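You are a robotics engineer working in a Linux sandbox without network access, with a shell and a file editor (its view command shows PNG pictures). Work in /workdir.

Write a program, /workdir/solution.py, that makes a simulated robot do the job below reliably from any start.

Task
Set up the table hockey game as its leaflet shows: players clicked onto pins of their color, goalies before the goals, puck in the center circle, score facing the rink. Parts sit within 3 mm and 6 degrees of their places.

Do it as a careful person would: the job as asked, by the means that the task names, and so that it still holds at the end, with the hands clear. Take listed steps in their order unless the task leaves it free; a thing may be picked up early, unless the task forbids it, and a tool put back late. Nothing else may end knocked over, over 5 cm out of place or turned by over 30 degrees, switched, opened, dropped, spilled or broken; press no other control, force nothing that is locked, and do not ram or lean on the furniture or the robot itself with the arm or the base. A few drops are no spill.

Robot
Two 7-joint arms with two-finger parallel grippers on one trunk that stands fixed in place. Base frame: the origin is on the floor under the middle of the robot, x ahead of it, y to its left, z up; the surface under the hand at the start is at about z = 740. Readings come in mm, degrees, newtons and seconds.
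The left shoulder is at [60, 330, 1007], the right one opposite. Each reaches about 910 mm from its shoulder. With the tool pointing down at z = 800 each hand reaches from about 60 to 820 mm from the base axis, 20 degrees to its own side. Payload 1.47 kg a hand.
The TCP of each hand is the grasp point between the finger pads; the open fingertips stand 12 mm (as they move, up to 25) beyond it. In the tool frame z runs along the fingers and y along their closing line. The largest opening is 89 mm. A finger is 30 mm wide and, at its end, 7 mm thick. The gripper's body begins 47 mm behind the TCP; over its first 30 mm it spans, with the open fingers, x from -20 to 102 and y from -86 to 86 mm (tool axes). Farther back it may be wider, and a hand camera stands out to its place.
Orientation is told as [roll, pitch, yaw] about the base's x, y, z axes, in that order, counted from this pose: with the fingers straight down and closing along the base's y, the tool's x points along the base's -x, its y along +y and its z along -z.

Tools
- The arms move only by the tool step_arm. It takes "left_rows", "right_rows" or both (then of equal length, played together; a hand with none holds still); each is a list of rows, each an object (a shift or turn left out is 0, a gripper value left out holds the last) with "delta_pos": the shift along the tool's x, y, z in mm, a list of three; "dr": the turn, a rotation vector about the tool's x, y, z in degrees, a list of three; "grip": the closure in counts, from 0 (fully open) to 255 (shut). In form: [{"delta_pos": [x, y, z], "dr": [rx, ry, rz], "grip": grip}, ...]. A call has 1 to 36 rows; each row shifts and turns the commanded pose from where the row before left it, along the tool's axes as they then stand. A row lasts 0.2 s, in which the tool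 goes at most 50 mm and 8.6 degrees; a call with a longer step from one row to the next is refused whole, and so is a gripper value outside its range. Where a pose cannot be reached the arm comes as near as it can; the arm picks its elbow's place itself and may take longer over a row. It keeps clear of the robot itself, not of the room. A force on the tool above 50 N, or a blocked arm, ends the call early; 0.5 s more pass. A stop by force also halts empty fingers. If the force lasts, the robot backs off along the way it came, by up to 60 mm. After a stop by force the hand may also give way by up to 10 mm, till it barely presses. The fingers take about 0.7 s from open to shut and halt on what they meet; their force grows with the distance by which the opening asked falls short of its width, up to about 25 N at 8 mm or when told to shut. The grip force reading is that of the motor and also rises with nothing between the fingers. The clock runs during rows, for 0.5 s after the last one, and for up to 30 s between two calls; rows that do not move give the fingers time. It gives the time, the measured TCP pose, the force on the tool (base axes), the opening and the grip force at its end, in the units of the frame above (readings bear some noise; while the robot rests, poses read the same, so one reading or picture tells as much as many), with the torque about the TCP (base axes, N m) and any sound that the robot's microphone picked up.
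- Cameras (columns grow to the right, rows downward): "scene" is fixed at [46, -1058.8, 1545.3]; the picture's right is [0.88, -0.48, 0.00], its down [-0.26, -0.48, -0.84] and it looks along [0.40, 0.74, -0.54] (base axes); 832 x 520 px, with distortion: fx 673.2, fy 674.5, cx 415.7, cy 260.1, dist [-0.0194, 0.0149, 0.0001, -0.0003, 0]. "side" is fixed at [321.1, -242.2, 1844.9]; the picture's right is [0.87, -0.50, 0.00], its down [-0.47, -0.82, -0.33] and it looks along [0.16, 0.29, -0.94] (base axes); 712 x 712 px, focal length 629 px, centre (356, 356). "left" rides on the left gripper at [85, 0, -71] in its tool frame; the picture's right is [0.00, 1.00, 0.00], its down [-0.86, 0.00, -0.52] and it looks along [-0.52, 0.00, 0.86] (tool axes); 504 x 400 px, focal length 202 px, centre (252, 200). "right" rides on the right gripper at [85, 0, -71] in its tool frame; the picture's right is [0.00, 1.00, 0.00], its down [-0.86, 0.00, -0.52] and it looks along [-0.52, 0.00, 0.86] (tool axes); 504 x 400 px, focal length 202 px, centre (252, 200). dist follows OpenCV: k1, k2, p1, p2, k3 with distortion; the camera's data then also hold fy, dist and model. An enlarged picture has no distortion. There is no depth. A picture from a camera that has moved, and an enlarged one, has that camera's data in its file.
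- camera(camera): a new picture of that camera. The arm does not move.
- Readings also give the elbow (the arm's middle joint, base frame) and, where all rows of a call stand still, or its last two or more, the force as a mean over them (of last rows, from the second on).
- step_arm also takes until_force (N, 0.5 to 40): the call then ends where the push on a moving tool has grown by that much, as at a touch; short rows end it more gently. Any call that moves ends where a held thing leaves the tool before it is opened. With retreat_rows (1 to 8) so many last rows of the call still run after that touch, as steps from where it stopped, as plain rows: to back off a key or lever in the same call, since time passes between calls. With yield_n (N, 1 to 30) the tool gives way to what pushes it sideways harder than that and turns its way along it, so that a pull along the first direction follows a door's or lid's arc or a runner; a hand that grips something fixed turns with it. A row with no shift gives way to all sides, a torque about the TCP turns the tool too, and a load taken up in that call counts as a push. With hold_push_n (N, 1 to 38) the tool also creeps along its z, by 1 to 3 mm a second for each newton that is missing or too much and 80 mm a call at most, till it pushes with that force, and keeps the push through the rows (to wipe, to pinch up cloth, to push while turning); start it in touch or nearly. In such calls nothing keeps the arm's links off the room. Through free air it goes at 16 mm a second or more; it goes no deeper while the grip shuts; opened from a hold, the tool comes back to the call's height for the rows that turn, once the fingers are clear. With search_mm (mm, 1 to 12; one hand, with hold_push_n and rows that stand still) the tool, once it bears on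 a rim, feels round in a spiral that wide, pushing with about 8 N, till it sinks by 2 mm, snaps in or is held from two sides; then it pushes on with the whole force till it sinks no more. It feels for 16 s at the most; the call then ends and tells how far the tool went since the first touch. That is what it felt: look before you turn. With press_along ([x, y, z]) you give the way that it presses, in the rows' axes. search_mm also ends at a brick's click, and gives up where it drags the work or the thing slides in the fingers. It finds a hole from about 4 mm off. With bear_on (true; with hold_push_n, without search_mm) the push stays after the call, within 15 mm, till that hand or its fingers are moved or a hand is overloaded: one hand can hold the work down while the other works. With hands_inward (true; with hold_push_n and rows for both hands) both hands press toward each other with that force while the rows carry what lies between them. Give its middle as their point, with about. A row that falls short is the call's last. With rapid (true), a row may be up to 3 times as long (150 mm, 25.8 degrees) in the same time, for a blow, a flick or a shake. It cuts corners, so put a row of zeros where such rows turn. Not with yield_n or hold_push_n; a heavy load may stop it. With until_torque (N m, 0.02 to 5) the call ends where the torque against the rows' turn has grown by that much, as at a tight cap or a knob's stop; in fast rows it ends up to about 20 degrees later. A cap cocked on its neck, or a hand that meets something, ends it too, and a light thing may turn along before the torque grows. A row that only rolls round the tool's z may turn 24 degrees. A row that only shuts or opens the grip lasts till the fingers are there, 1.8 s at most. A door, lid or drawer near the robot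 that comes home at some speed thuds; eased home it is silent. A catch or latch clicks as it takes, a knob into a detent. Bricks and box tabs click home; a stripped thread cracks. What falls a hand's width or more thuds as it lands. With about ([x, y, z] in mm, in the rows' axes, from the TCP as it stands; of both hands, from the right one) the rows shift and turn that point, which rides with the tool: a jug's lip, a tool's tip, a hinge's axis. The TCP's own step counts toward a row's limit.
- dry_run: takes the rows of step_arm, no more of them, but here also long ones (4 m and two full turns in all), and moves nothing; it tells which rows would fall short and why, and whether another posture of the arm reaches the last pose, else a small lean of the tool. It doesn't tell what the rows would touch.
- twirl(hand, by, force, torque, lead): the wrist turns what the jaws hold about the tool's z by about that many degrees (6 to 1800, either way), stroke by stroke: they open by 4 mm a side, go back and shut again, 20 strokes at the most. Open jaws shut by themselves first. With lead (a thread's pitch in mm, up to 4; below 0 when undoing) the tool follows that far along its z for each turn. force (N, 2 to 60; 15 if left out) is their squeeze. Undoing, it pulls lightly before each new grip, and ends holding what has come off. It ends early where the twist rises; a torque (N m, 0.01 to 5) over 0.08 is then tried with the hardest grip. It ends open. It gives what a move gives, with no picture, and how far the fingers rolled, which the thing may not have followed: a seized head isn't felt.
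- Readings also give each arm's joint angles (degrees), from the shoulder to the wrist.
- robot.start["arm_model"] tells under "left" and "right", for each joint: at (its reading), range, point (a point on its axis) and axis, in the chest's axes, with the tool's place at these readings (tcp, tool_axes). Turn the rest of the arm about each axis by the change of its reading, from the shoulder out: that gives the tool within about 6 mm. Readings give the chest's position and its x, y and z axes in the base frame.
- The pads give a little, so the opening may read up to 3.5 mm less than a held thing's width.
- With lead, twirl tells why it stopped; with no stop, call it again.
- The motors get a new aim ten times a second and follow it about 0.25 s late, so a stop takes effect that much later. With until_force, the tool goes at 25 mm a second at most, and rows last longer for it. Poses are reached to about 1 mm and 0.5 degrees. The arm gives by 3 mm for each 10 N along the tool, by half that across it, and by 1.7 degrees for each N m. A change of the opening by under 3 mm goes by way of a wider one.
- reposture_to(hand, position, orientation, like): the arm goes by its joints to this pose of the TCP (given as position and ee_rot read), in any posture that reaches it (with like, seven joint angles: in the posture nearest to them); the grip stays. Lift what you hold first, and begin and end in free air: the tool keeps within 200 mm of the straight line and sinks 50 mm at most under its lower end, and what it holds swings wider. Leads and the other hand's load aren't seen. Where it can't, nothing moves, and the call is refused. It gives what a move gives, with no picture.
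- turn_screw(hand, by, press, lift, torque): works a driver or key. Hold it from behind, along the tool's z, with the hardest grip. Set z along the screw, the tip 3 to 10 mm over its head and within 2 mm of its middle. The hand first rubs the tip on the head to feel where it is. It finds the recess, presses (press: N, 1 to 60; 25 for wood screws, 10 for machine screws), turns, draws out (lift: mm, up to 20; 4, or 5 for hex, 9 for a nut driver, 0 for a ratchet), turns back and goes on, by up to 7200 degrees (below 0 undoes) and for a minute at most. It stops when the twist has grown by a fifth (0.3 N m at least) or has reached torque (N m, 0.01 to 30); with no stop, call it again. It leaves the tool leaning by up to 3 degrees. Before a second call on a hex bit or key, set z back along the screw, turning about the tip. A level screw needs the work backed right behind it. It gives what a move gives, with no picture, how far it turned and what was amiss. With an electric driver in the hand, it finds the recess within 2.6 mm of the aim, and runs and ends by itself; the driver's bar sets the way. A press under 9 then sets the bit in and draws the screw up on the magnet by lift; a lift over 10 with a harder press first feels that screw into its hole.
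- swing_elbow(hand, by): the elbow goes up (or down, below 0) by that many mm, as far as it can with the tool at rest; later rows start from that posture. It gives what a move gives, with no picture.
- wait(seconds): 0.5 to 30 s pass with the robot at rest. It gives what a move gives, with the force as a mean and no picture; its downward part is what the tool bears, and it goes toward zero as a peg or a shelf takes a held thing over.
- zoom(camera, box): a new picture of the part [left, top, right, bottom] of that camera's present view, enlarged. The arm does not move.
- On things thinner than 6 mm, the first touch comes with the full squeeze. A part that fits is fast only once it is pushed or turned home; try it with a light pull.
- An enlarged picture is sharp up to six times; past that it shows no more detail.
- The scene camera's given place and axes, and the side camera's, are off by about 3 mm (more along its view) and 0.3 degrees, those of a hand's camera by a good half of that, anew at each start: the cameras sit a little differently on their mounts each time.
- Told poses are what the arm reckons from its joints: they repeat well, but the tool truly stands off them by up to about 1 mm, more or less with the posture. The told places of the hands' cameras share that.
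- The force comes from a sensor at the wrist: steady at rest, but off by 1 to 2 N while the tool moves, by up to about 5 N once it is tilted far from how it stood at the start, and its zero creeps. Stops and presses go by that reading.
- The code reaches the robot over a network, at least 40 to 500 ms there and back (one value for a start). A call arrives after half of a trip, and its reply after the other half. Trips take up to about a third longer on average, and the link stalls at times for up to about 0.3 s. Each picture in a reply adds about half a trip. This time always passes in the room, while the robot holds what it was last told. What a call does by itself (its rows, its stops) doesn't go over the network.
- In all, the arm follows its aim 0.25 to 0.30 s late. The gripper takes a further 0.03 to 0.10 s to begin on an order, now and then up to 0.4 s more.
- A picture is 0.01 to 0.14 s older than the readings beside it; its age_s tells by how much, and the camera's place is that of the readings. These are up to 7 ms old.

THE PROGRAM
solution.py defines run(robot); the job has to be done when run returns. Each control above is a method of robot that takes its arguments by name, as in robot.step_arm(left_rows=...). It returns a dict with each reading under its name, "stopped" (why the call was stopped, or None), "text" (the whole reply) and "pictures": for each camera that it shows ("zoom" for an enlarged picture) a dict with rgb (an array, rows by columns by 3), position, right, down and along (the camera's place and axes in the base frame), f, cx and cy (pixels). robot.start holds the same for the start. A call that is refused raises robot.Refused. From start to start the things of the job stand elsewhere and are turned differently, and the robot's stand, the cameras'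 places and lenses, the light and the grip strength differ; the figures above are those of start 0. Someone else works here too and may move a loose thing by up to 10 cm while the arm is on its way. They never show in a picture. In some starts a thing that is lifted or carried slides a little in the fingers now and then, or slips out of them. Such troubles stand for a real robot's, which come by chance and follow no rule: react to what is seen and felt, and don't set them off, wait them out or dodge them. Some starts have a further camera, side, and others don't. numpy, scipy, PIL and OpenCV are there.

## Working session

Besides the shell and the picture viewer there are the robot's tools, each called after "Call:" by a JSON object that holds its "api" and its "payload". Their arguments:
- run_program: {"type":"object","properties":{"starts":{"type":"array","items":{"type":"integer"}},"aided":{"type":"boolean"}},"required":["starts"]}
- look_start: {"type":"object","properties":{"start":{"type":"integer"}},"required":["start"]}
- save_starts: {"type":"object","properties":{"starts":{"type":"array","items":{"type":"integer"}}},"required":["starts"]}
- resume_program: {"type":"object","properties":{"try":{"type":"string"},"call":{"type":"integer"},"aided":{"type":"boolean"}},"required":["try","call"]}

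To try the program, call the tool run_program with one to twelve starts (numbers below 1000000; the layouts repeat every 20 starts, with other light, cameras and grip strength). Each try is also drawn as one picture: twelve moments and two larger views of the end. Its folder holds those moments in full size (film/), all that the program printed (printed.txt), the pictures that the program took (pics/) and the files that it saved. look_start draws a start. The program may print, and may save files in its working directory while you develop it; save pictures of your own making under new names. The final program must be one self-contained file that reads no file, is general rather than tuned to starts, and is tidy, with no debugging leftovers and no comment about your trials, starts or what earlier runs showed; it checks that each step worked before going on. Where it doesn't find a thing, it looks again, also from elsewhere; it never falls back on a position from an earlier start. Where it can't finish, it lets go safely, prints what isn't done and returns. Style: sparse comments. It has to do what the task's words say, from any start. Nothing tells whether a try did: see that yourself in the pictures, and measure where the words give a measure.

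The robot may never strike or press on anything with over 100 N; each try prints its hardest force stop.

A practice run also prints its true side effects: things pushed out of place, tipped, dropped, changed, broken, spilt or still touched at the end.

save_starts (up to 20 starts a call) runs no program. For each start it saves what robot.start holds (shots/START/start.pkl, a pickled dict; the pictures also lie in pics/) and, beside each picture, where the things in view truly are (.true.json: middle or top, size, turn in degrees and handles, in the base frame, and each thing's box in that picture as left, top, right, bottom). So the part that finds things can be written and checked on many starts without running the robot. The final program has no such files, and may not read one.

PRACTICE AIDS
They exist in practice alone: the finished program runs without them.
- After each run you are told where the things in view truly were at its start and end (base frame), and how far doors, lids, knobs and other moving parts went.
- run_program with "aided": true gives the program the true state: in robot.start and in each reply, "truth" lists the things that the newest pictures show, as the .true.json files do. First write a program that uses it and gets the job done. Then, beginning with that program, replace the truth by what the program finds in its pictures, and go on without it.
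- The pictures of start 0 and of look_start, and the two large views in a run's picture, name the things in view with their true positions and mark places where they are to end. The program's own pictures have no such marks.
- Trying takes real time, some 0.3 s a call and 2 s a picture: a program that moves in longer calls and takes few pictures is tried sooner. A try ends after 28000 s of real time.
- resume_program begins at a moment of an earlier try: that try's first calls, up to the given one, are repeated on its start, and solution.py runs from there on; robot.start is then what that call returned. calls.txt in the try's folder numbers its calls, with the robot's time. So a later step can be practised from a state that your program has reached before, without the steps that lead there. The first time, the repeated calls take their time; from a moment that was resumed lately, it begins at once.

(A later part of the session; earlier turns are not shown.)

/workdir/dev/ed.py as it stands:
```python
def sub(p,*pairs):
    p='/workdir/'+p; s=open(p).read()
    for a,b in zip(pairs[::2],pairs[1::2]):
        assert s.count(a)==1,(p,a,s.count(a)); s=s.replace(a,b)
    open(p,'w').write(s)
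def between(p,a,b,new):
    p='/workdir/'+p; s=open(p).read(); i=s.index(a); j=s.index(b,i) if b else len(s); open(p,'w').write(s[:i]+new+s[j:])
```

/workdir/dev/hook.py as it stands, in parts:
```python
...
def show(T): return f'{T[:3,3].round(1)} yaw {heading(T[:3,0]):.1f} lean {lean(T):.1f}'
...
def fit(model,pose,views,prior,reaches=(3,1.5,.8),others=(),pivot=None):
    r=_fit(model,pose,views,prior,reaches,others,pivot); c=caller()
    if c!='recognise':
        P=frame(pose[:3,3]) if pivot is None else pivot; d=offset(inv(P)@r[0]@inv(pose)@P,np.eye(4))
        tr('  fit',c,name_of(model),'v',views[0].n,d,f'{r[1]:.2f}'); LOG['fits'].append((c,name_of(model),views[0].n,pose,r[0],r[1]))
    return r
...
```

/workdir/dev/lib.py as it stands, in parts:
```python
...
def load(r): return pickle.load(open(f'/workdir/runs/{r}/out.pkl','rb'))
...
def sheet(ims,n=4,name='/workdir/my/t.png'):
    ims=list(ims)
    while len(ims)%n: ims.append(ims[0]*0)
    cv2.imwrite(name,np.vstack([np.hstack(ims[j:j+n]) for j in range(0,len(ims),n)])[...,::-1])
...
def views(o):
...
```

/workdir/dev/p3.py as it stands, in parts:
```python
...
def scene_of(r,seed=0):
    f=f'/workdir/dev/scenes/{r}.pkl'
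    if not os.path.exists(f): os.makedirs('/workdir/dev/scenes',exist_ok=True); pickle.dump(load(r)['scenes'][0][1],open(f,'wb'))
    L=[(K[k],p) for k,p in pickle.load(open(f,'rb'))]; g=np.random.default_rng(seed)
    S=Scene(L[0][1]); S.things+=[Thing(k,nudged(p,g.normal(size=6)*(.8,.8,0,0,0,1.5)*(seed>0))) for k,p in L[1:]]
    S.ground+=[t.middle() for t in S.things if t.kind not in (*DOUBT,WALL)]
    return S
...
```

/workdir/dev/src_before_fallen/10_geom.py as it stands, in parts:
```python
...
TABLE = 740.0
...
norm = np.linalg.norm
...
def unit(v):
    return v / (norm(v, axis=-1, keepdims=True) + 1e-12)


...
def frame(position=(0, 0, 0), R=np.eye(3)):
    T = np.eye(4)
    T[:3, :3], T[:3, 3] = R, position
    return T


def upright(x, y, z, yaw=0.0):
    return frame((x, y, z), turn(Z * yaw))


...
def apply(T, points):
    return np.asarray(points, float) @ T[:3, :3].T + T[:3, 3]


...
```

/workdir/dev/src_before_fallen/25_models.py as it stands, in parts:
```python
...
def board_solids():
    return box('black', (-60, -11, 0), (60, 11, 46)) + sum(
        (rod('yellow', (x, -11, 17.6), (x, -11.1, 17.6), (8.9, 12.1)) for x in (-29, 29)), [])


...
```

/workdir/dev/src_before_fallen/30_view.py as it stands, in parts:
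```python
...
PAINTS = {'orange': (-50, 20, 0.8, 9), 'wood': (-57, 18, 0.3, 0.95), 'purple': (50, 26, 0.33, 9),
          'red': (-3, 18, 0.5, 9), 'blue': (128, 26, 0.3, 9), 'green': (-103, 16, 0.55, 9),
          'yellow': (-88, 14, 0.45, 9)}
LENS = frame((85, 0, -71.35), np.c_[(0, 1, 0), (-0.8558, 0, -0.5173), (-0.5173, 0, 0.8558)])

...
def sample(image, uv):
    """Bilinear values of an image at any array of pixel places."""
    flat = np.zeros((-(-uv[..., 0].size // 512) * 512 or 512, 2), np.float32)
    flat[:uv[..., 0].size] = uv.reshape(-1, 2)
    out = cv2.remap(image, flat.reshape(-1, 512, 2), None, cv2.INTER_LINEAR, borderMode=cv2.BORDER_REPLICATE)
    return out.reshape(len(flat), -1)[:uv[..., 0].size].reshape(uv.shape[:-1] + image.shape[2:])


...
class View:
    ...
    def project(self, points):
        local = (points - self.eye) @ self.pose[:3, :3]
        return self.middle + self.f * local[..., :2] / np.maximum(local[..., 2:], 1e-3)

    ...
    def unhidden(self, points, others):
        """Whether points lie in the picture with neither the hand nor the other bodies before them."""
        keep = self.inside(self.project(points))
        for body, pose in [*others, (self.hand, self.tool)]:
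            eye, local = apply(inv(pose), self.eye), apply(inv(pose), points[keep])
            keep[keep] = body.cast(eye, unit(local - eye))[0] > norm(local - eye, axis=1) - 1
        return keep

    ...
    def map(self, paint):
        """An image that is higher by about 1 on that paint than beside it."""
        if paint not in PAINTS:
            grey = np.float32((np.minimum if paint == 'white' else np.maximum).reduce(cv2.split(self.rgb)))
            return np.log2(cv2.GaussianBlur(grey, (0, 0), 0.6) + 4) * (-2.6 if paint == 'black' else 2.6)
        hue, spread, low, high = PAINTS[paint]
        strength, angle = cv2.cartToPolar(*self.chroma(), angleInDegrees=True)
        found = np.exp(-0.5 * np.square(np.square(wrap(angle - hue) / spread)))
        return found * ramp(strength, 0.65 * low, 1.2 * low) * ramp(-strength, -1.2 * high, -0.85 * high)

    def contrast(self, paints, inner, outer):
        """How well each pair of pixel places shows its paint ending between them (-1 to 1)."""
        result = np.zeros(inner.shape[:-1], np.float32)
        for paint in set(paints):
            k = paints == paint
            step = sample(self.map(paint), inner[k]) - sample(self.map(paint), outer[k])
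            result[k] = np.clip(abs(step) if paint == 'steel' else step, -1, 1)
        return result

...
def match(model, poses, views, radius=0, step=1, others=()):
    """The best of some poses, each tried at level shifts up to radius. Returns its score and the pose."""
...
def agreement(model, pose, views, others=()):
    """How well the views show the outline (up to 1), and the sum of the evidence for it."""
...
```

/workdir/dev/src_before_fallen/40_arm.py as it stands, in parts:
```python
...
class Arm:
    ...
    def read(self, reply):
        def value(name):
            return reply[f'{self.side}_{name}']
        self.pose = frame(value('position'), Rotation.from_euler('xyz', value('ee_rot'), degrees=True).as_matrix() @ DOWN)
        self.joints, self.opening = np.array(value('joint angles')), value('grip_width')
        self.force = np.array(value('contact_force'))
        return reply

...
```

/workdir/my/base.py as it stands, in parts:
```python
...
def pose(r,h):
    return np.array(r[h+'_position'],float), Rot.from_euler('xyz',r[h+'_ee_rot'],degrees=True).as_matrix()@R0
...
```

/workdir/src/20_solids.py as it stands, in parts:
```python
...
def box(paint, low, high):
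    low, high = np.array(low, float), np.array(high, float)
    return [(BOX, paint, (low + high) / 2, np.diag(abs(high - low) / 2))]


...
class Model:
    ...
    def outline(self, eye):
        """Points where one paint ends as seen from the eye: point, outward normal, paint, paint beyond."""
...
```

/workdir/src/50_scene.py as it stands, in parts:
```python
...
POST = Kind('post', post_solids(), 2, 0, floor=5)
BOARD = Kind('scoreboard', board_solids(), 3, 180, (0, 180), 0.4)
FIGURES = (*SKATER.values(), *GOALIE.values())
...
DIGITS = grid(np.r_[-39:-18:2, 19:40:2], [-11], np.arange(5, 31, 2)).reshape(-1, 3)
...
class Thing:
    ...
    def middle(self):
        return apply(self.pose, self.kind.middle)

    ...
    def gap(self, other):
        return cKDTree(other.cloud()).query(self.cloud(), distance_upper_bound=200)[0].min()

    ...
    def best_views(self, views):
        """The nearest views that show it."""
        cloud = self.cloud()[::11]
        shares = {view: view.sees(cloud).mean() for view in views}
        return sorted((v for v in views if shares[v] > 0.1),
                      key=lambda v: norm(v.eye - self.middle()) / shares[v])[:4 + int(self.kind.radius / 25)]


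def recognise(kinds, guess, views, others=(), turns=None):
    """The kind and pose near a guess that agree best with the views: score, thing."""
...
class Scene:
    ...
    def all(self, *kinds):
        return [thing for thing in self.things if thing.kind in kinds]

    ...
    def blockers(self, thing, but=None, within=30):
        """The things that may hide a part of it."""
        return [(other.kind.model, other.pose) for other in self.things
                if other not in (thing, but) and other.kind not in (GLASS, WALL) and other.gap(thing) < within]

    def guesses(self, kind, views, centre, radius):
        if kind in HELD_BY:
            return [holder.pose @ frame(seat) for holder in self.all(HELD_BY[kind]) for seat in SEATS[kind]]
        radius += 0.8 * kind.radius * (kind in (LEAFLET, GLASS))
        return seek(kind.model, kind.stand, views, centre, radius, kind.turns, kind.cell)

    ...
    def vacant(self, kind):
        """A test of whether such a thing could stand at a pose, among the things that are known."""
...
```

View /workdir/my/t.png

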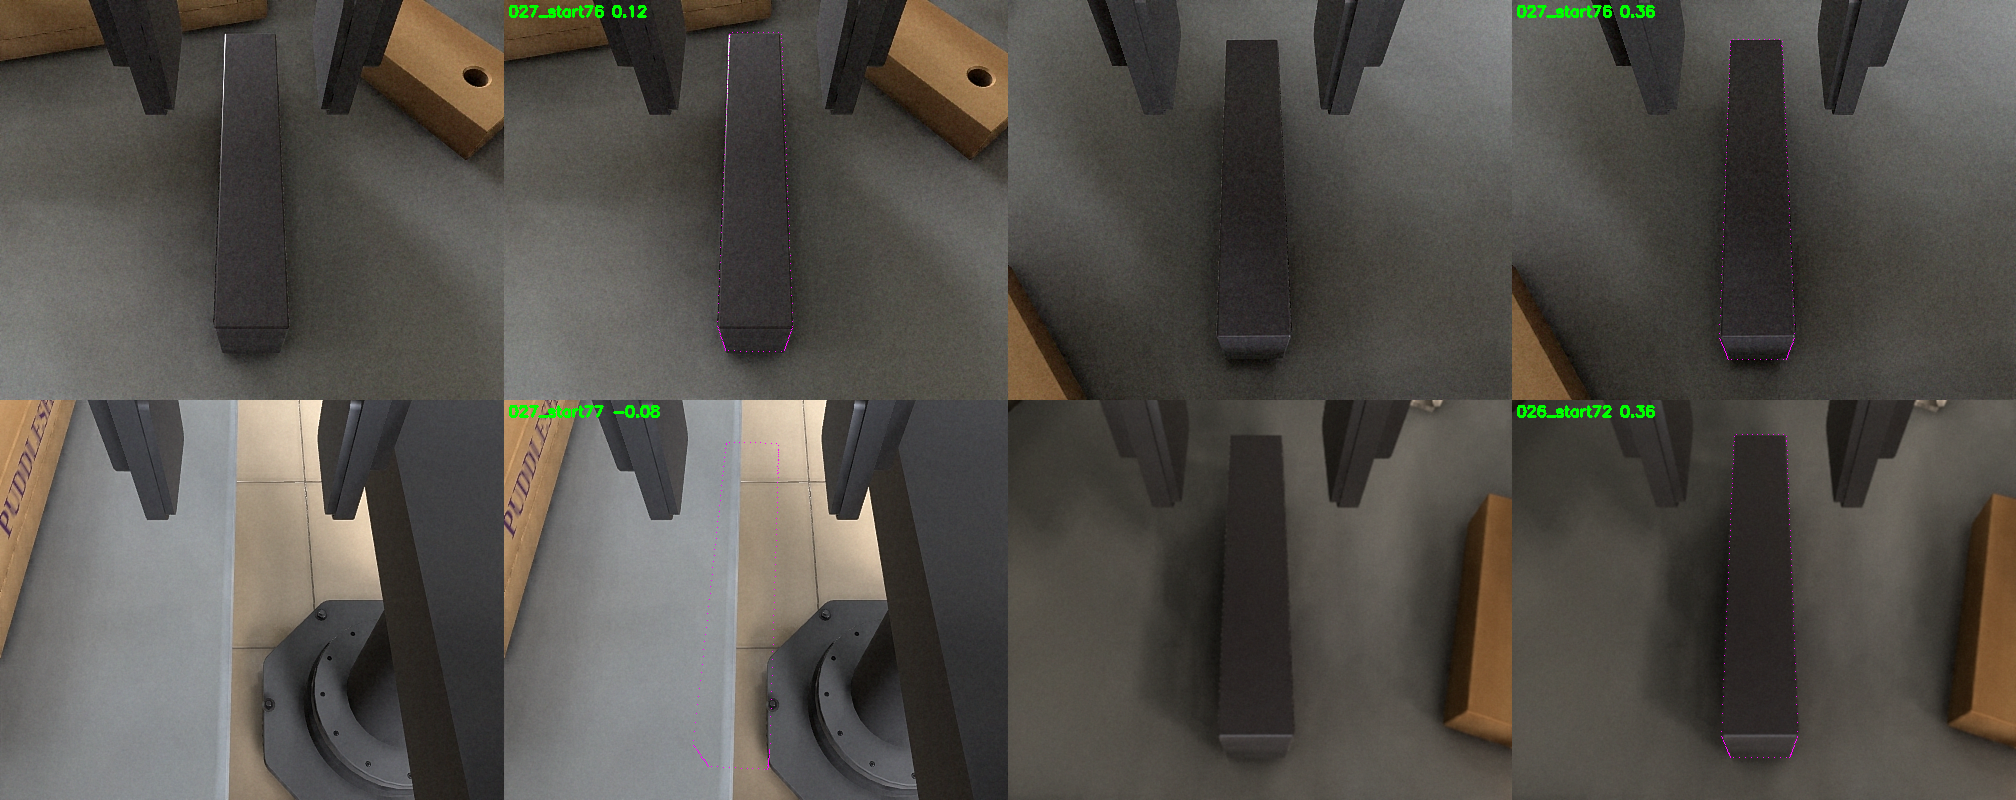

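```bash
cd /workdir; export OMP_NUM_THREADS=1 OPENBLAS_NUM_THREADS=1
cat > dev/b6.py <<'E'
"""board: true and ghost scores for several gains"""
__name__='x'; exec(open('/workdir/dev/p3.py').read())
GAIN=[1]
_map=View.map
View.map=lambda s,p:_map(s,p)*GAIN[0] if p=='black' else _map(s,p)
for r in sys.argv[1:]:
    o=load(r); V=views(o); S0=[v for v in V if 'survey' in v.by and 'begin' in v.by]
    if not S0: S0=[v for v in V if 'overview' in v.by][:36]
    true=[f for f in o['fits'] if f[0]=='confirm' and f[1]=='scoreboard' and f[5]>0.1]
    S=scene_of(r); 
    if not true and not S.all(BOARD): continue
    T=true[0][4] if true else S.all(BOARD)[0].pose
    S.things=[t for t in S.things if t.kind is not BOARD]; out=[]
    for g in (1,2,3.5):
        GAIN[0]=g; vac=S.vacant(BOARD); res=[]
        for k,guess in enumerate(islice(filter(vac,S.guesses(BOARD,S0,S.rink.pose[:3,3],510)),8)):
            s,t=recognise((BOARD,),guess,S0,S.blockers(Thing(BOARD,guess)))
            if t and vac(t.pose): res.append((s,norm((t.pose-T)[:2,3]),k))
        tr=max([(s,k) for s,d,k in res if d<6],default=(0,-1)); gh=max([s for s,d,k in res if d>60],default=0); near=max([s for s,d,k in res if 6<=d<=60],default=0)
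        c=recognise((BOARD,),true[0][3],[V[true[0][2]]],S.blockers(Thing(BOARD,T)),(0,))[0] if true else 0
        out.append(f'{tr[0]:.2f}#{tr[1]} g{gh:.2f} n{near:.2f} c{c:.2f}')
    print(r[:3],r[9:],' | '.join(out),flush=True)
E
A=$(cd runs; ls -d 026_* 025_*); B=$(cd runs; ls -d 027_* 024_*); (timeout 570 python3 dev/b6.py $A > my/a.txt 2>&1 & timeout 570 python3 dev/b6.py $B > my/b.txt 2>&1; wait); cat my/a.txt my/b.txt
```

```text
025 37 0.76#0 g0.28 n0.11 c0.79 | 0.79#0 g0.32 n0.16 c0.89 | 0.79#0 g0.32 n0.20 c0.90
025 38 0.61#0 g0.29 n0.00 c0.00 | 0.63#0 g0.37 n0.00 c0.00 | 0.00#-1 g0.40 n0.37 c0.00
025 41 0.66#0 g0.25 n0.17 c0.70 | 0.68#0 g0.32 n0.23 c0.71 | 0.68#0 g0.33 n0.27 c0.70
025 42 0.76#0 g0.26 n0.00 c0.72 | 0.84#0 g0.27 n0.00 c0.87 | 0.86#0 g0.31 n0.00 c0.92
025 43 0.65#0 g0.29 n0.21 c0.44 | 0.67#0 g0.28 n0.32 c0.62 | 0.68#0 g0.34 n0.37 c0.75
025 46 0.63#0 g0.29 n0.19 c0.48 | 0.71#0 g0.25 n0.26 c0.53 | 0.73#0 g0.34 n0.00 c0.53
025 52 0.72#0 g0.31 n0.00 c0.39 | 0.74#0 g0.26 n0.00 c0.48 | 0.75#0 g0.34 n0.00 c0.51
025 55 0.73#0 g0.20 n0.00 c0.50 | 0.78#0 g0.32 n0.00 c0.64 | 0.79#0 g0.38 n0.00 c0.79
025 56 0.75#0 g0.22 n0.14 c0.77 | 0.79#0 g0.28 n0.00 c0.82 | 0.80#0 g0.36 n0.21 c0.85
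025 57 0.77#0 g0.18 n0.00 c0.77 | 0.80#0 g0.28 n0.13 c0.90 | 0.80#0 g0.29 n0.17 c0.94
026 60 0.78#0 g0.27 n0.00 c0.89 | 0.81#0 g0.34 n0.00 c0.94 | 0.80#0 g0.45 n0.00 c0.97
026 62 0.71#0 g0.25 n0.00 c0.46 | 0.76#0 g0.21 n0.00 c0.66 | 0.77#0 g0.31 n0.00 c0.79
026 63 0.67#0 g0.32 n0.20 c0.50 | 0.69#0 g0.26 n0.29 c0.58 | 0.70#0 g0.31 n0.38 c0.59
026 64 0.68#0 g0.34 n0.20 c0.71 | 0.73#0 g0.32 n0.24 c0.81 | 0.74#0 g0.37 n0.00 c0.82
026 65 0.60#0 g0.20 n0.26 c0.82 | 0.64#0 g0.24 n0.30 c0.93 | 0.51#0 g0.37 n0.33 c0.96
026 66 0.53#0 g0.32 n0.00 c0.69 | 0.56#0 g0.28 n0.26 c0.77 | 0.58#0 g0.31 n0.00 c0.89
026 68 0.57#0 g0.23 n0.00 c0.42 | 0.65#0 g0.30 n0.19 c0.64 | 0.66#0 g0.36 n0.21 c0.57
026 70 0.44#0 g0.25 n0.00 c0.63 | 0.46#0 g0.38 n0.00 c0.59 | 0.47#0 g0.47 n0.00 c0.54
026 71 0.39#0 g0.20 n0.10 c0.77 | 0.41#0 g0.26 n0.15 c0.80 | 0.00#-1 g0.32 n0.49 c0.79
026 72 0.71#0 g0.21 n0.00 c0.36 | 0.77#0 g0.26 n0.00 c0.40 | 0.78#0 g0.31 n0.00 c0.45
024 27 0.59#0 g0.39 n0.00 c0.62 | 0.64#0 g0.41 n0.00 c0.76 | 0.65#0 g0.42 n0.29 c0.81
024 37 0.73#0 g0.29 n0.12 c0.00 | 0.78#0 g0.32 n0.18 c0.00 | 0.78#0 g0.27 n0.23 c0.00
024 38 0.62#0 g0.25 n0.00 c0.00 | 0.65#0 g0.40 n0.00 c0.00 | 0.67#0 g0.32 n0.32 c0.00
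024 39 0.66#0 g0.25 n0.16 c0.68 | 0.69#0 g0.26 n0.17 c0.76 | 0.72#0 g0.33 n0.22 c0.75
024 41 0.67#0 g0.32 n0.20 c0.82 | 0.68#0 g0.34 n0.26 c0.87 | 0.68#0 g0.38 n0.00 c0.86
024 49 0.00#-1 g0.31 n0.24 c0.46 | 0.00#-1 g0.39 n0.32 c0.59 | 0.00#-1 g0.45 n0.35 c0.67
024 53 0.86#0 g0.20 n0.00 c0.49 | 0.90#0 g0.26 n0.00 c0.59 | 0.90#0 g0.29 n0.00 c0.64
024 54 0.58#0 g0.21 n0.00 c0.63 | 0.54#0 g0.27 n0.00 c0.62 | 0.58#0 g0.35 n0.00 c0.61
024 55 0.73#0 g0.19 n0.00 c0.00 | 0.78#0 g0.29 n0.00 c0.00 | 0.78#0 g0.34 n0.00 c0.00
024 56 0.76#0 g0.22 n0.15 c0.00 | 0.81#0 g0.29 n0.00 c0.00 | 0.82#0 g0.33 n0.00 c0.00
027 61 0.75#0 g0.33 n0.22 c0.75 | 0.74#0 g0.37 n0.26 c0.81 | 0.74#0 g0.36 n0.32 c0.81
027 67 0.66#0 g0.24 n0.00 c0.55 | 0.70#0 g0.28 n0.00 c0.60 | 0.72#0 g0.33 n0.25 c0.64
027 69 0.63#0 g0.27 n0.00 c0.70 | 0.68#0 g0.30 n0.00 c0.73 | 0.68#0 g0.31 n0.00 c0.74
027 73 0.77#0 g0.36 n0.00 c0.00 | 0.82#0 g0.28 n0.00 c0.00 | 0.84#0 g0.35 n0.00 c0.00
027 74 0.59#0 g0.35 n0.00 c0.56 | 0.60#0 g0.38 n0.00 c0.56 | 0.60#0 g0.35 n0.00 c0.56
027 75 0.71#0 g0.21 n0.00 c0.00 | 0.75#0 g0.28 n0.00 c0.00 | 0.76#0 g0.32 n0.00 c0.00
027 76 0.40#1 g0.26 n0.00 c0.12 | 0.45#0 g0.32 n0.00 c0.18 | 0.46#0 g0.43 n0.00 c0.23
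027 77 0.40#0 g0.27 n0.00 c0.78 | 0.44#0 g0.29 n0.00 c0.87 | 0.00#-1 g0.31 n0.36 c0.91
027 78 0.73#0 g0.25 n0.00 c0.75 | 0.74#0 g0.27 n0.24 c0.79 | 0.74#0 g0.34 n0.29 c0.80
027 79 0.60#0 g0.25 n0.00 c0.00 | 0.63#0 g0.27 n0.00 c0.00 | 0.64#0 g0.33 n0.00 c0.00
```

```bash
cd /workdir; export OMP_NUM_THREADS=1 OPENBLAS_NUM_THREADS=1
cat > dev/b7.py <<'E'
__name__='x'; exec(open('/workdir/dev/p3.py').read())
ims=[]
for r in sys.argv[1:]:
    o=load(r); V=views(o); S0=[v for v in V if 'survey' in v.by and 'begin' in v.by]
    T=[f for f in o['fits'] if f[0]=='confirm' and f[1]=='scoreboard' and f[5]>0.1][0][4]
    S=scene_of(r); S.things=[t for t in S.things if t.kind is not BOARD]; th=Thing(BOARD,T); W=th.best_views(S0); B=S.blockers(th)
    P,share=fit(BOARD.model,T,W,(3,3,.1,0,0,10),np.array([1.5,.7,.35])*3,B)
    print(r,f'share {share:.2f}',np.round(agreement(BOARD.model,P,W,B),2),[f'{agreement(BOARD.model,P,[v],B)[0]:.2f}' for v in W],[o.kind.name for o in S.things if o.gap(th)<30])
    for v in W[:6]:
        im=cv2.resize(np.clip(v.rgb*1.5,0,255).astype('u1'),None,fx=1.5,fy=1.5); p,uv,n,s,pa=v.outline(BOARD.model,P,B); out=n*np.maximum(s,1.2)[:,None]; c=v.contrast(pa,uv-out,uv+out)
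        for q,k in zip(uv,c): cv2.circle(im,tuple(np.round((q+.5)*1.5).astype(int)),1,(0,255,0) if k>.5 else (255,255,0) if k>.1 else (255,0,0),-1)
        c=(v.project(th.middle())*1.5).astype(int); ims.append(np.pad(im,((400,400),(400,400),(0,0)))[c[1]+250:c[1]+550,c[0]+250:c[0]+550])
    while len(ims)%6: ims.append(ims[0]*0)
sheet(ims,6)
E
python3 dev/b7.py 026_start70 026_start71 027_start76 027_start77
```

```text
026_start70 share 0.57 [ 0.44 23.06] ['0.86', '0.78', '0.30', '-0.43', '0.04', '0.15'] ['goal']
026_start71 share 0.51 [ 0.46 29.76] ['0.41', '0.45', '0.58', '0.52', '0.13', '0.55'] ['post holder', 'goal']
027_start76 share 0.51 [ 0.4  20.62] ['0.02', '0.76', '0.49', '0.32', '0.47', '0.12'] []
027_start77 share 0.60 [ 0.64 57.63] ['0.57', '0.54', '0.54', '0.84', '0.80', '0.42'] []
```

View /workdir/my/t.png

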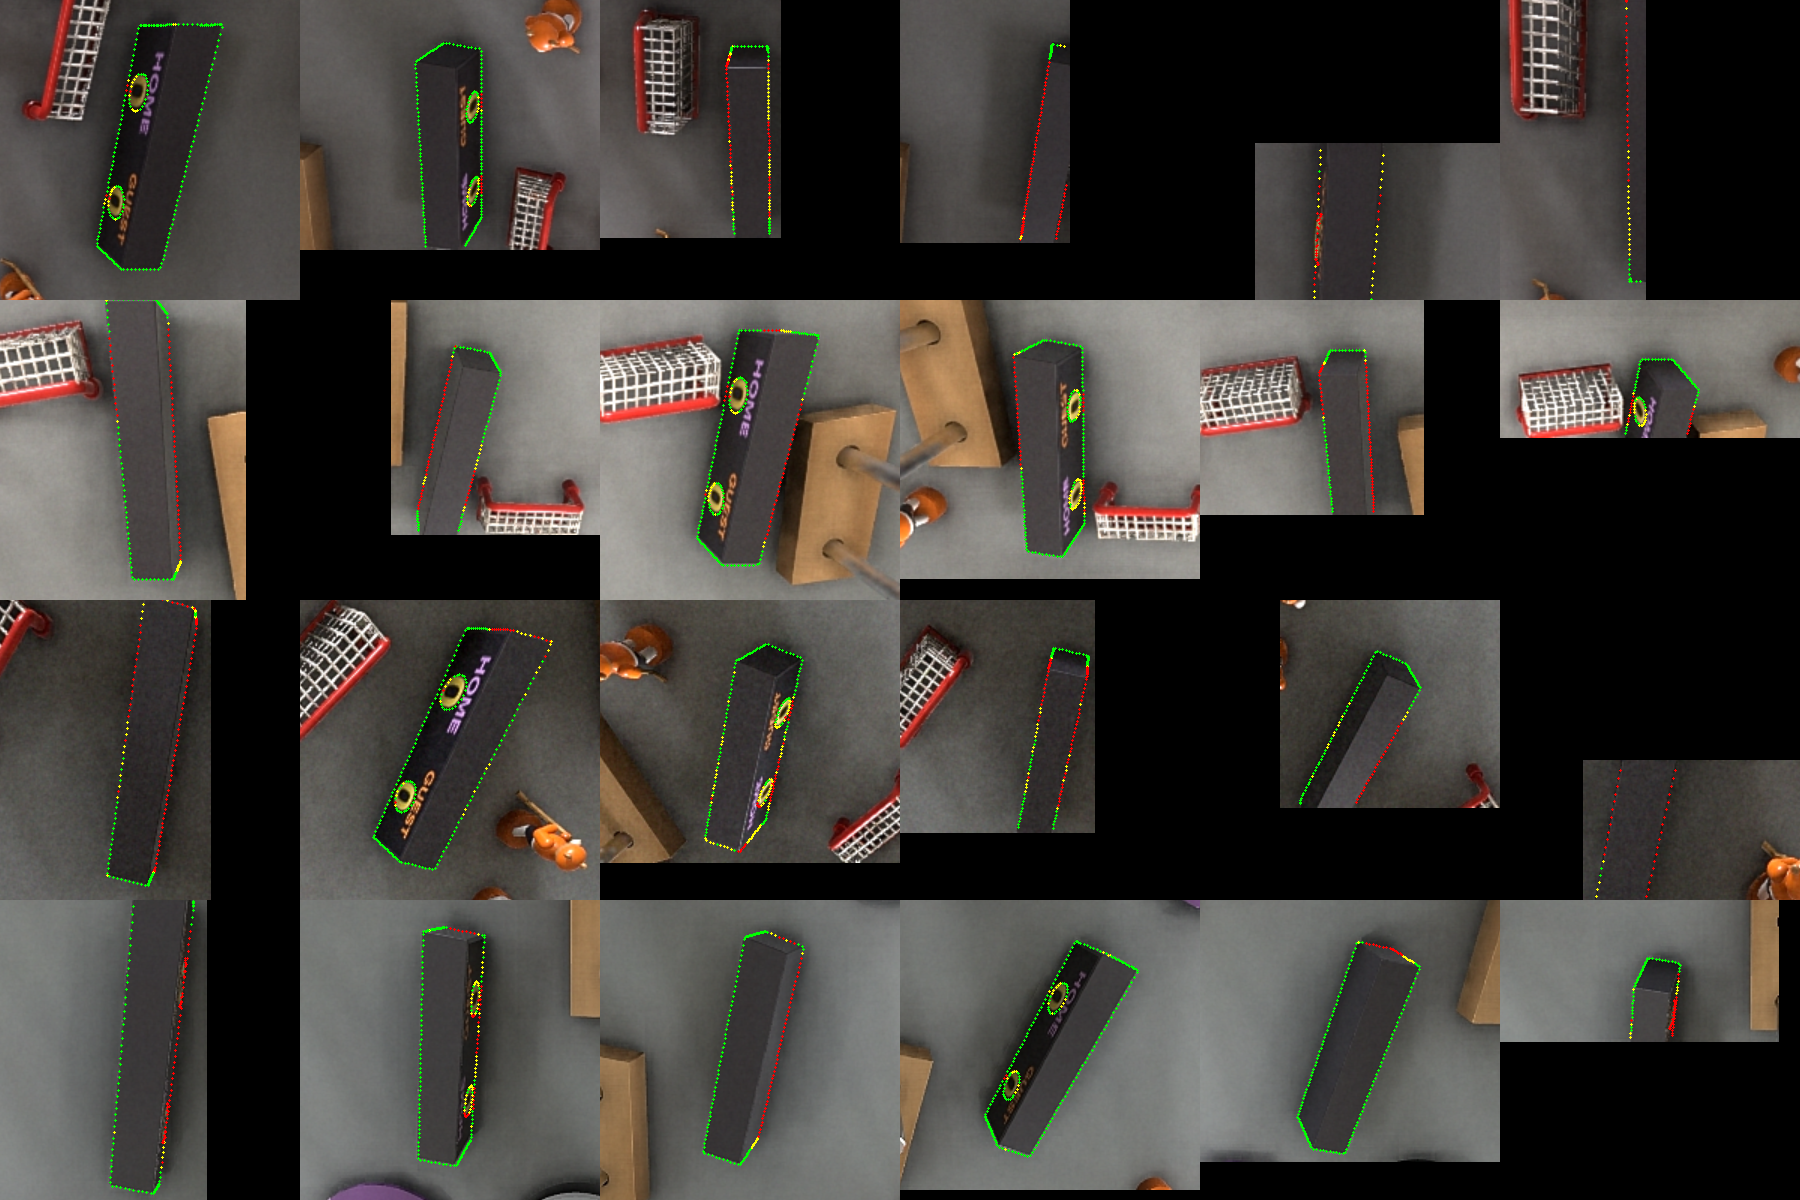

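```bash
cd /workdir; export OMP_NUM_THREADS=1 OPENBLAS_NUM_THREADS=1
cat > dev/b6.py <<'E'
"""board: true and ghost scores for several contrasts"""
__name__='x'; exec(open('/workdir/dev/p3.py').read())
MODE=[None]
_c=View.contrast
def contrast(s,p,i,o):
    r=_c(s,p,i,o); k=p=='black'; r[k]=MODE[0](r[k]); return r
View.contrast=contrast
def digits(pose,V):
    spots=apply(pose,DIGITS); best=0
    for v in V:
        if unit(spots.mean(0)-v.eye)@pose[:3,1]>0.15:
            y=v.unhidden(spots,[])*sample(v.map('yellow'),v.project(spots)); best=max(best,min(y[:len(y)//2].mean(),y[len(y)//2:].mean()))
    return best
for r in sys.argv[1:]:
    o=load(r); V=views(o); S0=[v for v in V if 'survey' in v.by and 'begin' in v.by]
    if not S0: S0=[v for v in V if 'overview' in v.by][:36]
    true=[f for f in o['fits'] if f[0]=='confirm' and f[1]=='scoreboard' and f[5]>0.1]
    S=scene_of(r); 
    if not true and not S.all(BOARD): continue
    T=S.all(BOARD)[0].pose if S.all(BOARD) else true[0][4] 
    S.things=[t for t in S.things if t.kind is not BOARD]; out=[]; vac=S.vacant(BOARD)
    G=list(islice(filter(vac,S.guesses(BOARD,S0,S.rink.pose[:3,3],510)),8))
    for m in (lambda c:c,lambda c:np.maximum(c,-.6*c),lambda c:np.minimum(np.maximum(2*c,-c),1)):
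        MODE[0]=m; res=[]
        for k,guess in enumerate(G):
            s,t=recognise((BOARD,),guess,S0,S.blockers(Thing(BOARD,guess)))
            if t and vac(t.pose): res.append((s,norm((t.pose-T)[:2,3]),k,max(digits(t.pose,S0),digits(t.pose@upright(0,0,0,180),S0))))
        tr=max([(s,y) for s,d,k,y in res if d<6],default=(0,-1)); gh=max([s for s,d,k,y in res if d>=6],default=0); gy=max([y for s,d,k,y in res if d>=6],default=0)
        c=recognise((BOARD,),true[0][3],[V[true[0][2]]],S.blockers(Thing(BOARD,T)),(0,))[0] if true else 0
        out.append(f'{tr[0]:.2f} g{gh:.2f} c{c:.2f}')
    print(r[:3],r[9:],' | '.join(out),f'y {tr[1]:.2f} gy {gy:.2f}',flush=True)
E
A=$(cd runs; ls -d 026_* 025_*); B=$(cd runs; ls -d 027_* 024_*); (timeout 570 python3 dev/b6.py $A > my/a.txt 2>&1 & timeout 570 python3 dev/b6.py $B > my/b.txt 2>&1; wait); cat my/a.txt my/b.txt
```

```text
025 37 0.76 g0.28 c0.79 | 0.78 g0.35 c0.81 | 0.84 g0.43 c0.91 y 0.55 gy 0.00
025 38 0.61 g0.29 c0.00 | 0.78 g0.42 c0.00 | 0.85 g0.52 c0.00 y 0.61 gy 0.00
025 41 0.66 g0.25 c0.70 | 0.78 g0.32 c0.78 | 0.85 g0.41 c0.85 y 0.55 gy 0.00
025 42 0.76 g0.26 c0.72 | 0.77 g0.33 c0.72 | 0.87 g0.41 c0.88 y 0.00 gy 0.00
025 43 0.65 g0.29 c0.44 | 0.74 g0.36 c0.53 | 0.82 g0.43 c0.75 y 0.59 gy 0.00
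025 46 0.63 g0.29 c0.48 | 0.66 g0.38 c0.61 | 0.73 g0.50 c0.75 y 0.23 gy 0.00
025 52 0.72 g0.31 c0.39 | 0.79 g0.44 c0.75 | 0.84 g0.55 c0.92 y 0.54 gy 0.00
025 55 0.73 g0.20 c0.50 | 0.77 g0.33 c0.68 | 0.82 g0.41 c0.81 y 0.67 gy 0.00
025 56 0.75 g0.22 c0.77 | 0.79 g0.29 c0.82 | 0.85 g0.37 c0.91 y 0.49 gy 0.00
025 57 0.77 g0.18 c0.77 | 0.81 g0.28 c0.77 | 0.87 g0.35 c0.90 y 0.56 gy 0.00
026 60 0.78 g0.27 c0.89 | 0.82 g0.37 c0.89 | 0.87 g0.43 c0.94 y 0.42 gy 0.00
026 62 0.71 g0.25 c0.46 | 0.78 g0.33 c0.53 | 0.87 g0.40 c0.73 y 0.00 gy 0.00
026 63 0.67 g0.32 c0.50 | 0.81 g0.34 c0.68 | 0.87 g0.37 c0.84 y 0.56 gy 0.00
026 64 0.68 g0.34 c0.71 | 0.74 g0.43 c0.74 | 0.82 g0.53 c0.84 y 0.67 gy 0.00
026 65 0.60 g0.26 c0.82 | 0.74 g0.29 c0.82 | 0.82 g0.36 c0.93 y 0.00 gy 0.00
026 66 0.53 g0.32 c0.69 | 0.65 g0.44 c0.72 | 0.75 g0.55 c0.83 y 0.19 gy 0.00
026 68 0.57 g0.23 c0.42 | 0.66 g0.34 c0.45 | 0.78 g0.33 c0.60 y 0.23 gy 0.00
026 70 0.44 g0.25 c0.63 | 0.64 g0.38 c0.75 | 0.75 g0.48 c0.81 y 0.45 gy 0.00
026 71 0.39 g0.20 c0.77 | 0.68 g0.31 c0.85 | 0.78 g0.37 c0.93 y 0.43 gy 0.00
026 72 0.71 g0.21 c0.36 | 0.76 g0.32 c0.70 | 0.83 g0.43 c0.85 y 0.63 gy 0.00
024 27 0.59 g0.39 c0.62 | 0.71 g0.46 c0.72 | 0.81 g0.54 c0.83 y 0.44 gy 0.00
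024 37 0.73 g0.29 c0.00 | 0.76 g0.35 c0.00 | 0.81 g0.43 c0.00 y 0.55 gy 0.00
024 38 0.62 g0.25 c0.00 | 0.77 g0.35 c0.00 | 0.83 g0.39 c0.00 y 0.61 gy 0.00
024 39 0.66 g0.25 c0.68 | 0.76 g0.32 c0.74 | 0.83 g0.39 c0.85 y 0.55 gy 0.00
024 41 0.67 g0.32 c0.82 | 0.78 g0.42 c0.86 | 0.85 g0.51 c0.95 y 0.60 gy 0.00
024 49 0.00 g0.31 c0.46 | 0.31 g0.37 c0.65 | 0.37 g0.45 c0.82 y 0.00 gy 0.00
024 53 0.86 g0.20 c0.49 | 0.91 g0.29 c0.67 | 0.97 g0.34 c0.83 y 0.00 gy 0.00
024 54 0.58 g0.21 c0.63 | 0.83 g0.27 c0.79 | 0.91 g0.38 c0.87 y 0.51 gy 0.00
024 55 0.73 g0.19 c0.00 | 0.78 g0.32 c0.00 | 0.83 g0.41 c0.00 y 0.70 gy 0.00
024 56 0.76 g0.22 c0.00 | 0.80 g0.29 c0.00 | 0.86 g0.39 c0.00 y 0.48 gy 0.00
027 61 0.75 g0.33 c0.75 | 0.77 g0.42 c0.87 | 0.82 g0.51 c0.97 y 0.52 gy 0.00
027 67 0.66 g0.24 c0.55 | 0.74 g0.32 c0.72 | 0.80 g0.42 c0.87 y 0.43 gy 0.00
027 69 0.63 g0.27 c0.70 | 0.75 g0.35 c0.81 | 0.84 g0.41 c0.88 y 0.39 gy 0.00
027 73 0.77 g0.36 c0.00 | 0.82 g0.37 c0.00 | 0.90 g0.41 c0.00 y 0.00 gy 0.00
027 74 0.59 g0.35 c0.56 | 0.81 g0.42 c0.78 | 0.90 g0.51 c0.89 y 0.59 gy 0.00
027 75 0.71 g0.21 c0.00 | 0.76 g0.28 c0.00 | 0.83 g0.42 c0.00 y 0.61 gy 0.00
027 76 0.40 g0.26 c0.12 | 0.62 g0.32 c0.49 | 0.76 g0.41 c0.67 y 0.52 gy 0.00
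027 77 0.40 g0.27 c0.78 | 0.41 g0.33 c0.78 | 0.45 g0.40 c0.87 y 0.20 gy 0.00
027 78 0.73 g0.25 c0.75 | 0.83 g0.33 c0.76 | 0.88 g0.40 c0.80 y 0.60 gy 0.00
027 79 0.60 g0.25 c0.00 | 0.74 g0.32 c0.00 | 0.84 g0.41 c0.00 y 0.48 gy 0.00
```

```bash
cd /workdir; export OMP_NUM_THREADS=1 OPENBLAS_NUM_THREADS=1
python3 - <<'E'
exec(open('/workdir/dev/ed.py').read())
p='src/30_view.py'
sub(p,"""LENS = frame(""","""GREYS = {'white': 2.6, 'steel': 2.6, 'black': -2.6, 'slate': -5.2}  # the contrast of a doubled brightness
REVERSED = {'steel': 1, 'slate': 0.5}  # how much an edge counts that steps the other way
LENS = frame(""")
sub(p,"        if paint not in PAINTS:\n","        if paint in GREYS:\n")
sub(p,"* (-2.6 if paint == 'black' else 2.6)","* GREYS[paint]")
sub(p,"np.clip(abs(step) if paint == 'steel' else step, -1, 1)","np.clip(np.maximum(step, -step * REVERSED.get(paint, -1)), -1, 1)")
sub('src/25_models.py',"box('black', (-60, -11, 0), (60, 11, 46))","box('slate', (-60, -11, 0), (60, 11, 46))")
sub('src/50_scene.py',"board_solids(), 3, 180, (0, 180), 0.4)","board_solids(), 3, 180, (0, 180), 0.58)")
E
cat > dev/b8.py <<'E'
__name__='x'; exec(open('/workdir/dev/p3.py').read())
for r in sys.argv[1:]:
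    o=load(r); V=views(o); S0=[v for v in V if 'survey' in v.by and 'begin' in v.by]
    if not S0: S0=[v for v in V if 'overview' in v.by][:36]
    T=[np.array(t['centre'][:2]) for k,_,L in o['truth'] for t in L if t['name']=='toy scoreboard'][0]
    S=scene_of(r); S.things=[t for t in S.things if t.kind is not BOARD]; vac=S.vacant(BOARD); out=[]
    for k,guess in enumerate(islice(filter(vac,S.guesses(BOARD,S0,S.rink.pose[:3,3],510)),10)):
        s,t=recognise((BOARD,),guess,S0,S.blockers(Thing(BOARD,guess)))
        d0,d=norm(guess[:2,3]-T),norm(t.pose[:2,3]-T) if t else 999
        out.append((s,f'#{k} {s:.2f}'+(f' ({d0:.0f}>{d:.0f}mm)' if d0<70 else '')))
    print(r[:3],r[9:],' | '.join(x for _,x in sorted(out,reverse=True)[:3]),flush=True)
E
A=$(cd runs; ls -d 026_* 025_*); B=$(cd runs; ls -d 027_* 024_*); (timeout 570 python3 dev/b8.py $A > my/a.txt 2>&1 & timeout 570 python3 dev/b8.py $B > my/b.txt 2>&1; wait); cat my/a.txt my/b.txt
```

```text
025 37 #0 0.84 (4>1mm) | #6 0.43 | #1 0.30
025 38 #0 0.85 (2>2mm) | #1 0.54 | #2 0.51
025 41 #0 0.85 (4>1mm) | #7 0.48 | #5 0.31 (54>55mm)
025 42 #0 0.87 (2>1mm) | #7 0.38 | #4 0.33
025 43 #0 0.82 (3>2mm) | #5 0.53 (53>48mm) | #4 0.35 (52>53mm)
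025 46 #0 0.73 (2>1mm) | #9 0.50 | #5 0.35
025 52 #0 0.84 (1>1mm) | #3 0.41 | #8 0.40
025 55 #0 0.82 (3>2mm) | #6 0.41 (61>61mm) | #3 0.39
025 56 #0 0.85 (2>1mm) | #2 0.37 | #4 0.36
025 57 #0 0.87 (1>1mm) | #9 0.41 | #6 0.31
026 60 #0 0.87 (3>0mm) | #5 0.43 | #1 0.37
026 62 #0 0.87 (1>0mm) | #9 0.35 | #5 0.32
026 63 #0 0.87 (6>2mm) | #8 0.56 (53>48mm) | #3 0.31 (49>48mm)
026 64 #0 0.82 (1>0mm) | #8 0.53 | #5 0.48 (70>69mm)
026 65 #0 0.81 (4>1mm) | #3 0.34 | #8 0.34 (24>29mm)
026 66 #0 0.75 (5>1mm) | #1 0.39 | #4 0.36 (53>54mm)
026 68 #0 0.78 (5>2mm) | #9 0.35 | #2 0.33
026 70 #0 0.75 (5>1mm) | #2 0.48 | #7 0.46
026 71 #0 0.78 (5>0mm) | #8 0.37 | #1 0.34
026 72 #0 0.83 (4>1mm) | #9 0.42 | #3 0.35
024 27 #0 0.81 (3>1mm) | #2 0.54 | #6 0.47
024 37 #0 0.81 (4>1mm) | #5 0.43 | #1 0.29
024 38 #0 0.83 (2>2mm) | #5 0.54 | #9 0.52
024 39 #0 0.83 (6>2mm) | #7 0.54 | #9 0.39
024 41 #0 0.85 (4>1mm) | #4 0.51 | #8 0.35 (54>54mm)
024 49 #1 0.44 | #4 0.39 | #7 0.38
024 53 #0 0.97 (2>1mm) | #3 0.44 (67>68mm) | #1 0.34
024 54 #0 0.91 (3>2mm) | #7 0.38 | #2 0.32
024 55 #0 0.83 (1>2mm) | #9 0.40 (60>62mm) | #3 0.39
024 56 #0 0.86 (2>1mm) | #1 0.39 | #7 0.36
027 61 #0 0.80 (4>1mm) | #5 0.51 | #9 0.46
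027 67 #0 0.80 (3>2mm) | #2 0.34 | #9 0.30 (51>52mm)
027 69 #0 0.84 (1>1mm) | #4 0.42 | #7 0.41
027 73 #0 0.90 (1>1mm) | #1 0.35 | #4 0.34
027 74 #0 0.90 (3>1mm) | #6 0.45 | #5 0.37
027 75 #0 0.83 (1>1mm) | #3 0.42 | #1 0.38
027 76 #0 0.76 (5>1mm) | #1 0.41 | #2 0.38
027 77 #0 0.45 (4>3mm) | #7 0.40 | #5 0.31
027 78 #0 0.88 (4>1mm) | #2 0.38 | #1 0.35
027 79 #0 0.84 (3>1mm) | #5 0.35 | #4 0.35 (66>62mm)
```

```bash
cd /workdir; export OMP_NUM_THREADS=1 OPENBLAS_NUM_THREADS=1
cat > dev/b9.py <<'E'
__name__='x'; exec(open('/workdir/dev/p3.py').read())
for r in sys.argv[1:]:
    o=load(r); V=views(o); S0=[v for v in V if 'survey' in v.by and 'begin' in v.by]
    if not S0: S0=[v for v in V if 'overview' in v.by][:36]
    t=[t for k,_,L in o['truth'] for t in L if t['name']=='toy scoreboard'][0]; T=upright(*t['centre'][:2],TABLE,t['yaw'])
    S=scene_of(r); print(r,show(T),[(t.kind.name,show(t.pose)) for t in S.things if norm(t.middle()-T[:3,3])<90]); S.things=[t for t in S.things if t.kind is not BOARD]; vac=S.vacant(BOARD)
    G=S.guesses(BOARD,S0,S.rink.pose[:3,3],510)
    for k,g in enumerate(G):
        if norm((g-T)[:2,3])<30:
            print('guess',k,show(g),vac(g)); W=Thing(BOARD,g).best_views(S0); B=S.blockers(Thing(BOARD,g))
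            for yaw in (0,180):
                s,p=match(BOARD.model,[g@upright(0,0,0,yaw)],W,3,3); p2,sh=fit(BOARD.model,p,W,(3,3,.1,0,0,10),np.array([1.5,.7,.35])*3,B)
                print(f'  {s:.2f}',show(p),'->',show(p2),f'{sh:.2f}',np.round(agreement(BOARD.model,p2,W,B),2))
    print('from truth',[(round(s,2),show(t.pose)) for s,t in [recognise((BOARD,),T,S0,S.blockers(Thing(BOARD,T)))]])
E
python3 dev/b9.py 024_start49 027_start77
```

```text
024_start49 [ 495. -330.  740.] yaw 82.00 lean 0.00 [('post holder', '[ 553.77 -305.9   740.09] yaw 89.87 lean 0.00'), ('post', '[ 554.28 -333.34  744.92] yaw 89.87 lean 0.00')]
guess 1 [ 500.46 -333.56  740.  ] yaw 73.12 lean 0.00 True
  0.59 [ 500.46 -330.56  740.  ] yaw 73.12 lean 0.00 -> [ 500.   -331.    740.01] yaw 74.34 lean 0.00 0.27 [ 0.49 34.43]
  0.55 [ 500.46 -330.56  740.  ] yaw -106.88 lean 0.00 -> [ 500.01 -331.    740.  ] yaw -105.65 lean 0.00 0.26 [ 0.46 29.81]
guess 151 [ 485.46 -354.56  740.  ] yaw 39.38 lean 0.00 True
  0.45 [ 482.46 -351.56  740.  ] yaw 39.38 lean 0.00 -> [ 481.74 -352.2   739.97] yaw 39.48 lean 0.00 0.18 [ 0.35 12.65]
  0.46 [ 482.46 -351.56  740.  ] yaw -140.62 lean 0.00 -> [ 481.73 -352.23  739.97] yaw -140.51 lean 0.00 0.18 [ 0.35 13.22]
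from truth [(np.float64(0.82), '[ 494.77 -330.22  739.92] yaw 81.66 lean 0.00')]
027_start77 [ 500. -409.  740.] yaw 80.00 lean 0.00 []
guess 0 [ 503.76 -410.01  740.  ] yaw 73.12 lean 0.00 True
  0.62 [ 503.76 -410.01  740.  ] yaw 73.12 lean 0.00 -> [ 503.35 -408.92  739.97] yaw 75.02 lean 0.00 0.35 [ 0.55 44.12]
  0.63 [ 503.76 -410.01  740.  ] yaw -106.88 lean 0.00 -> [ 503.48 -408.93  739.96] yaw -105.05 lean 0.00 0.35 [ 0.55 43.99]
from truth [(0.77, '[ 499.97 -408.22  740.1 ] yaw 79.61 lean 0.00')]
```

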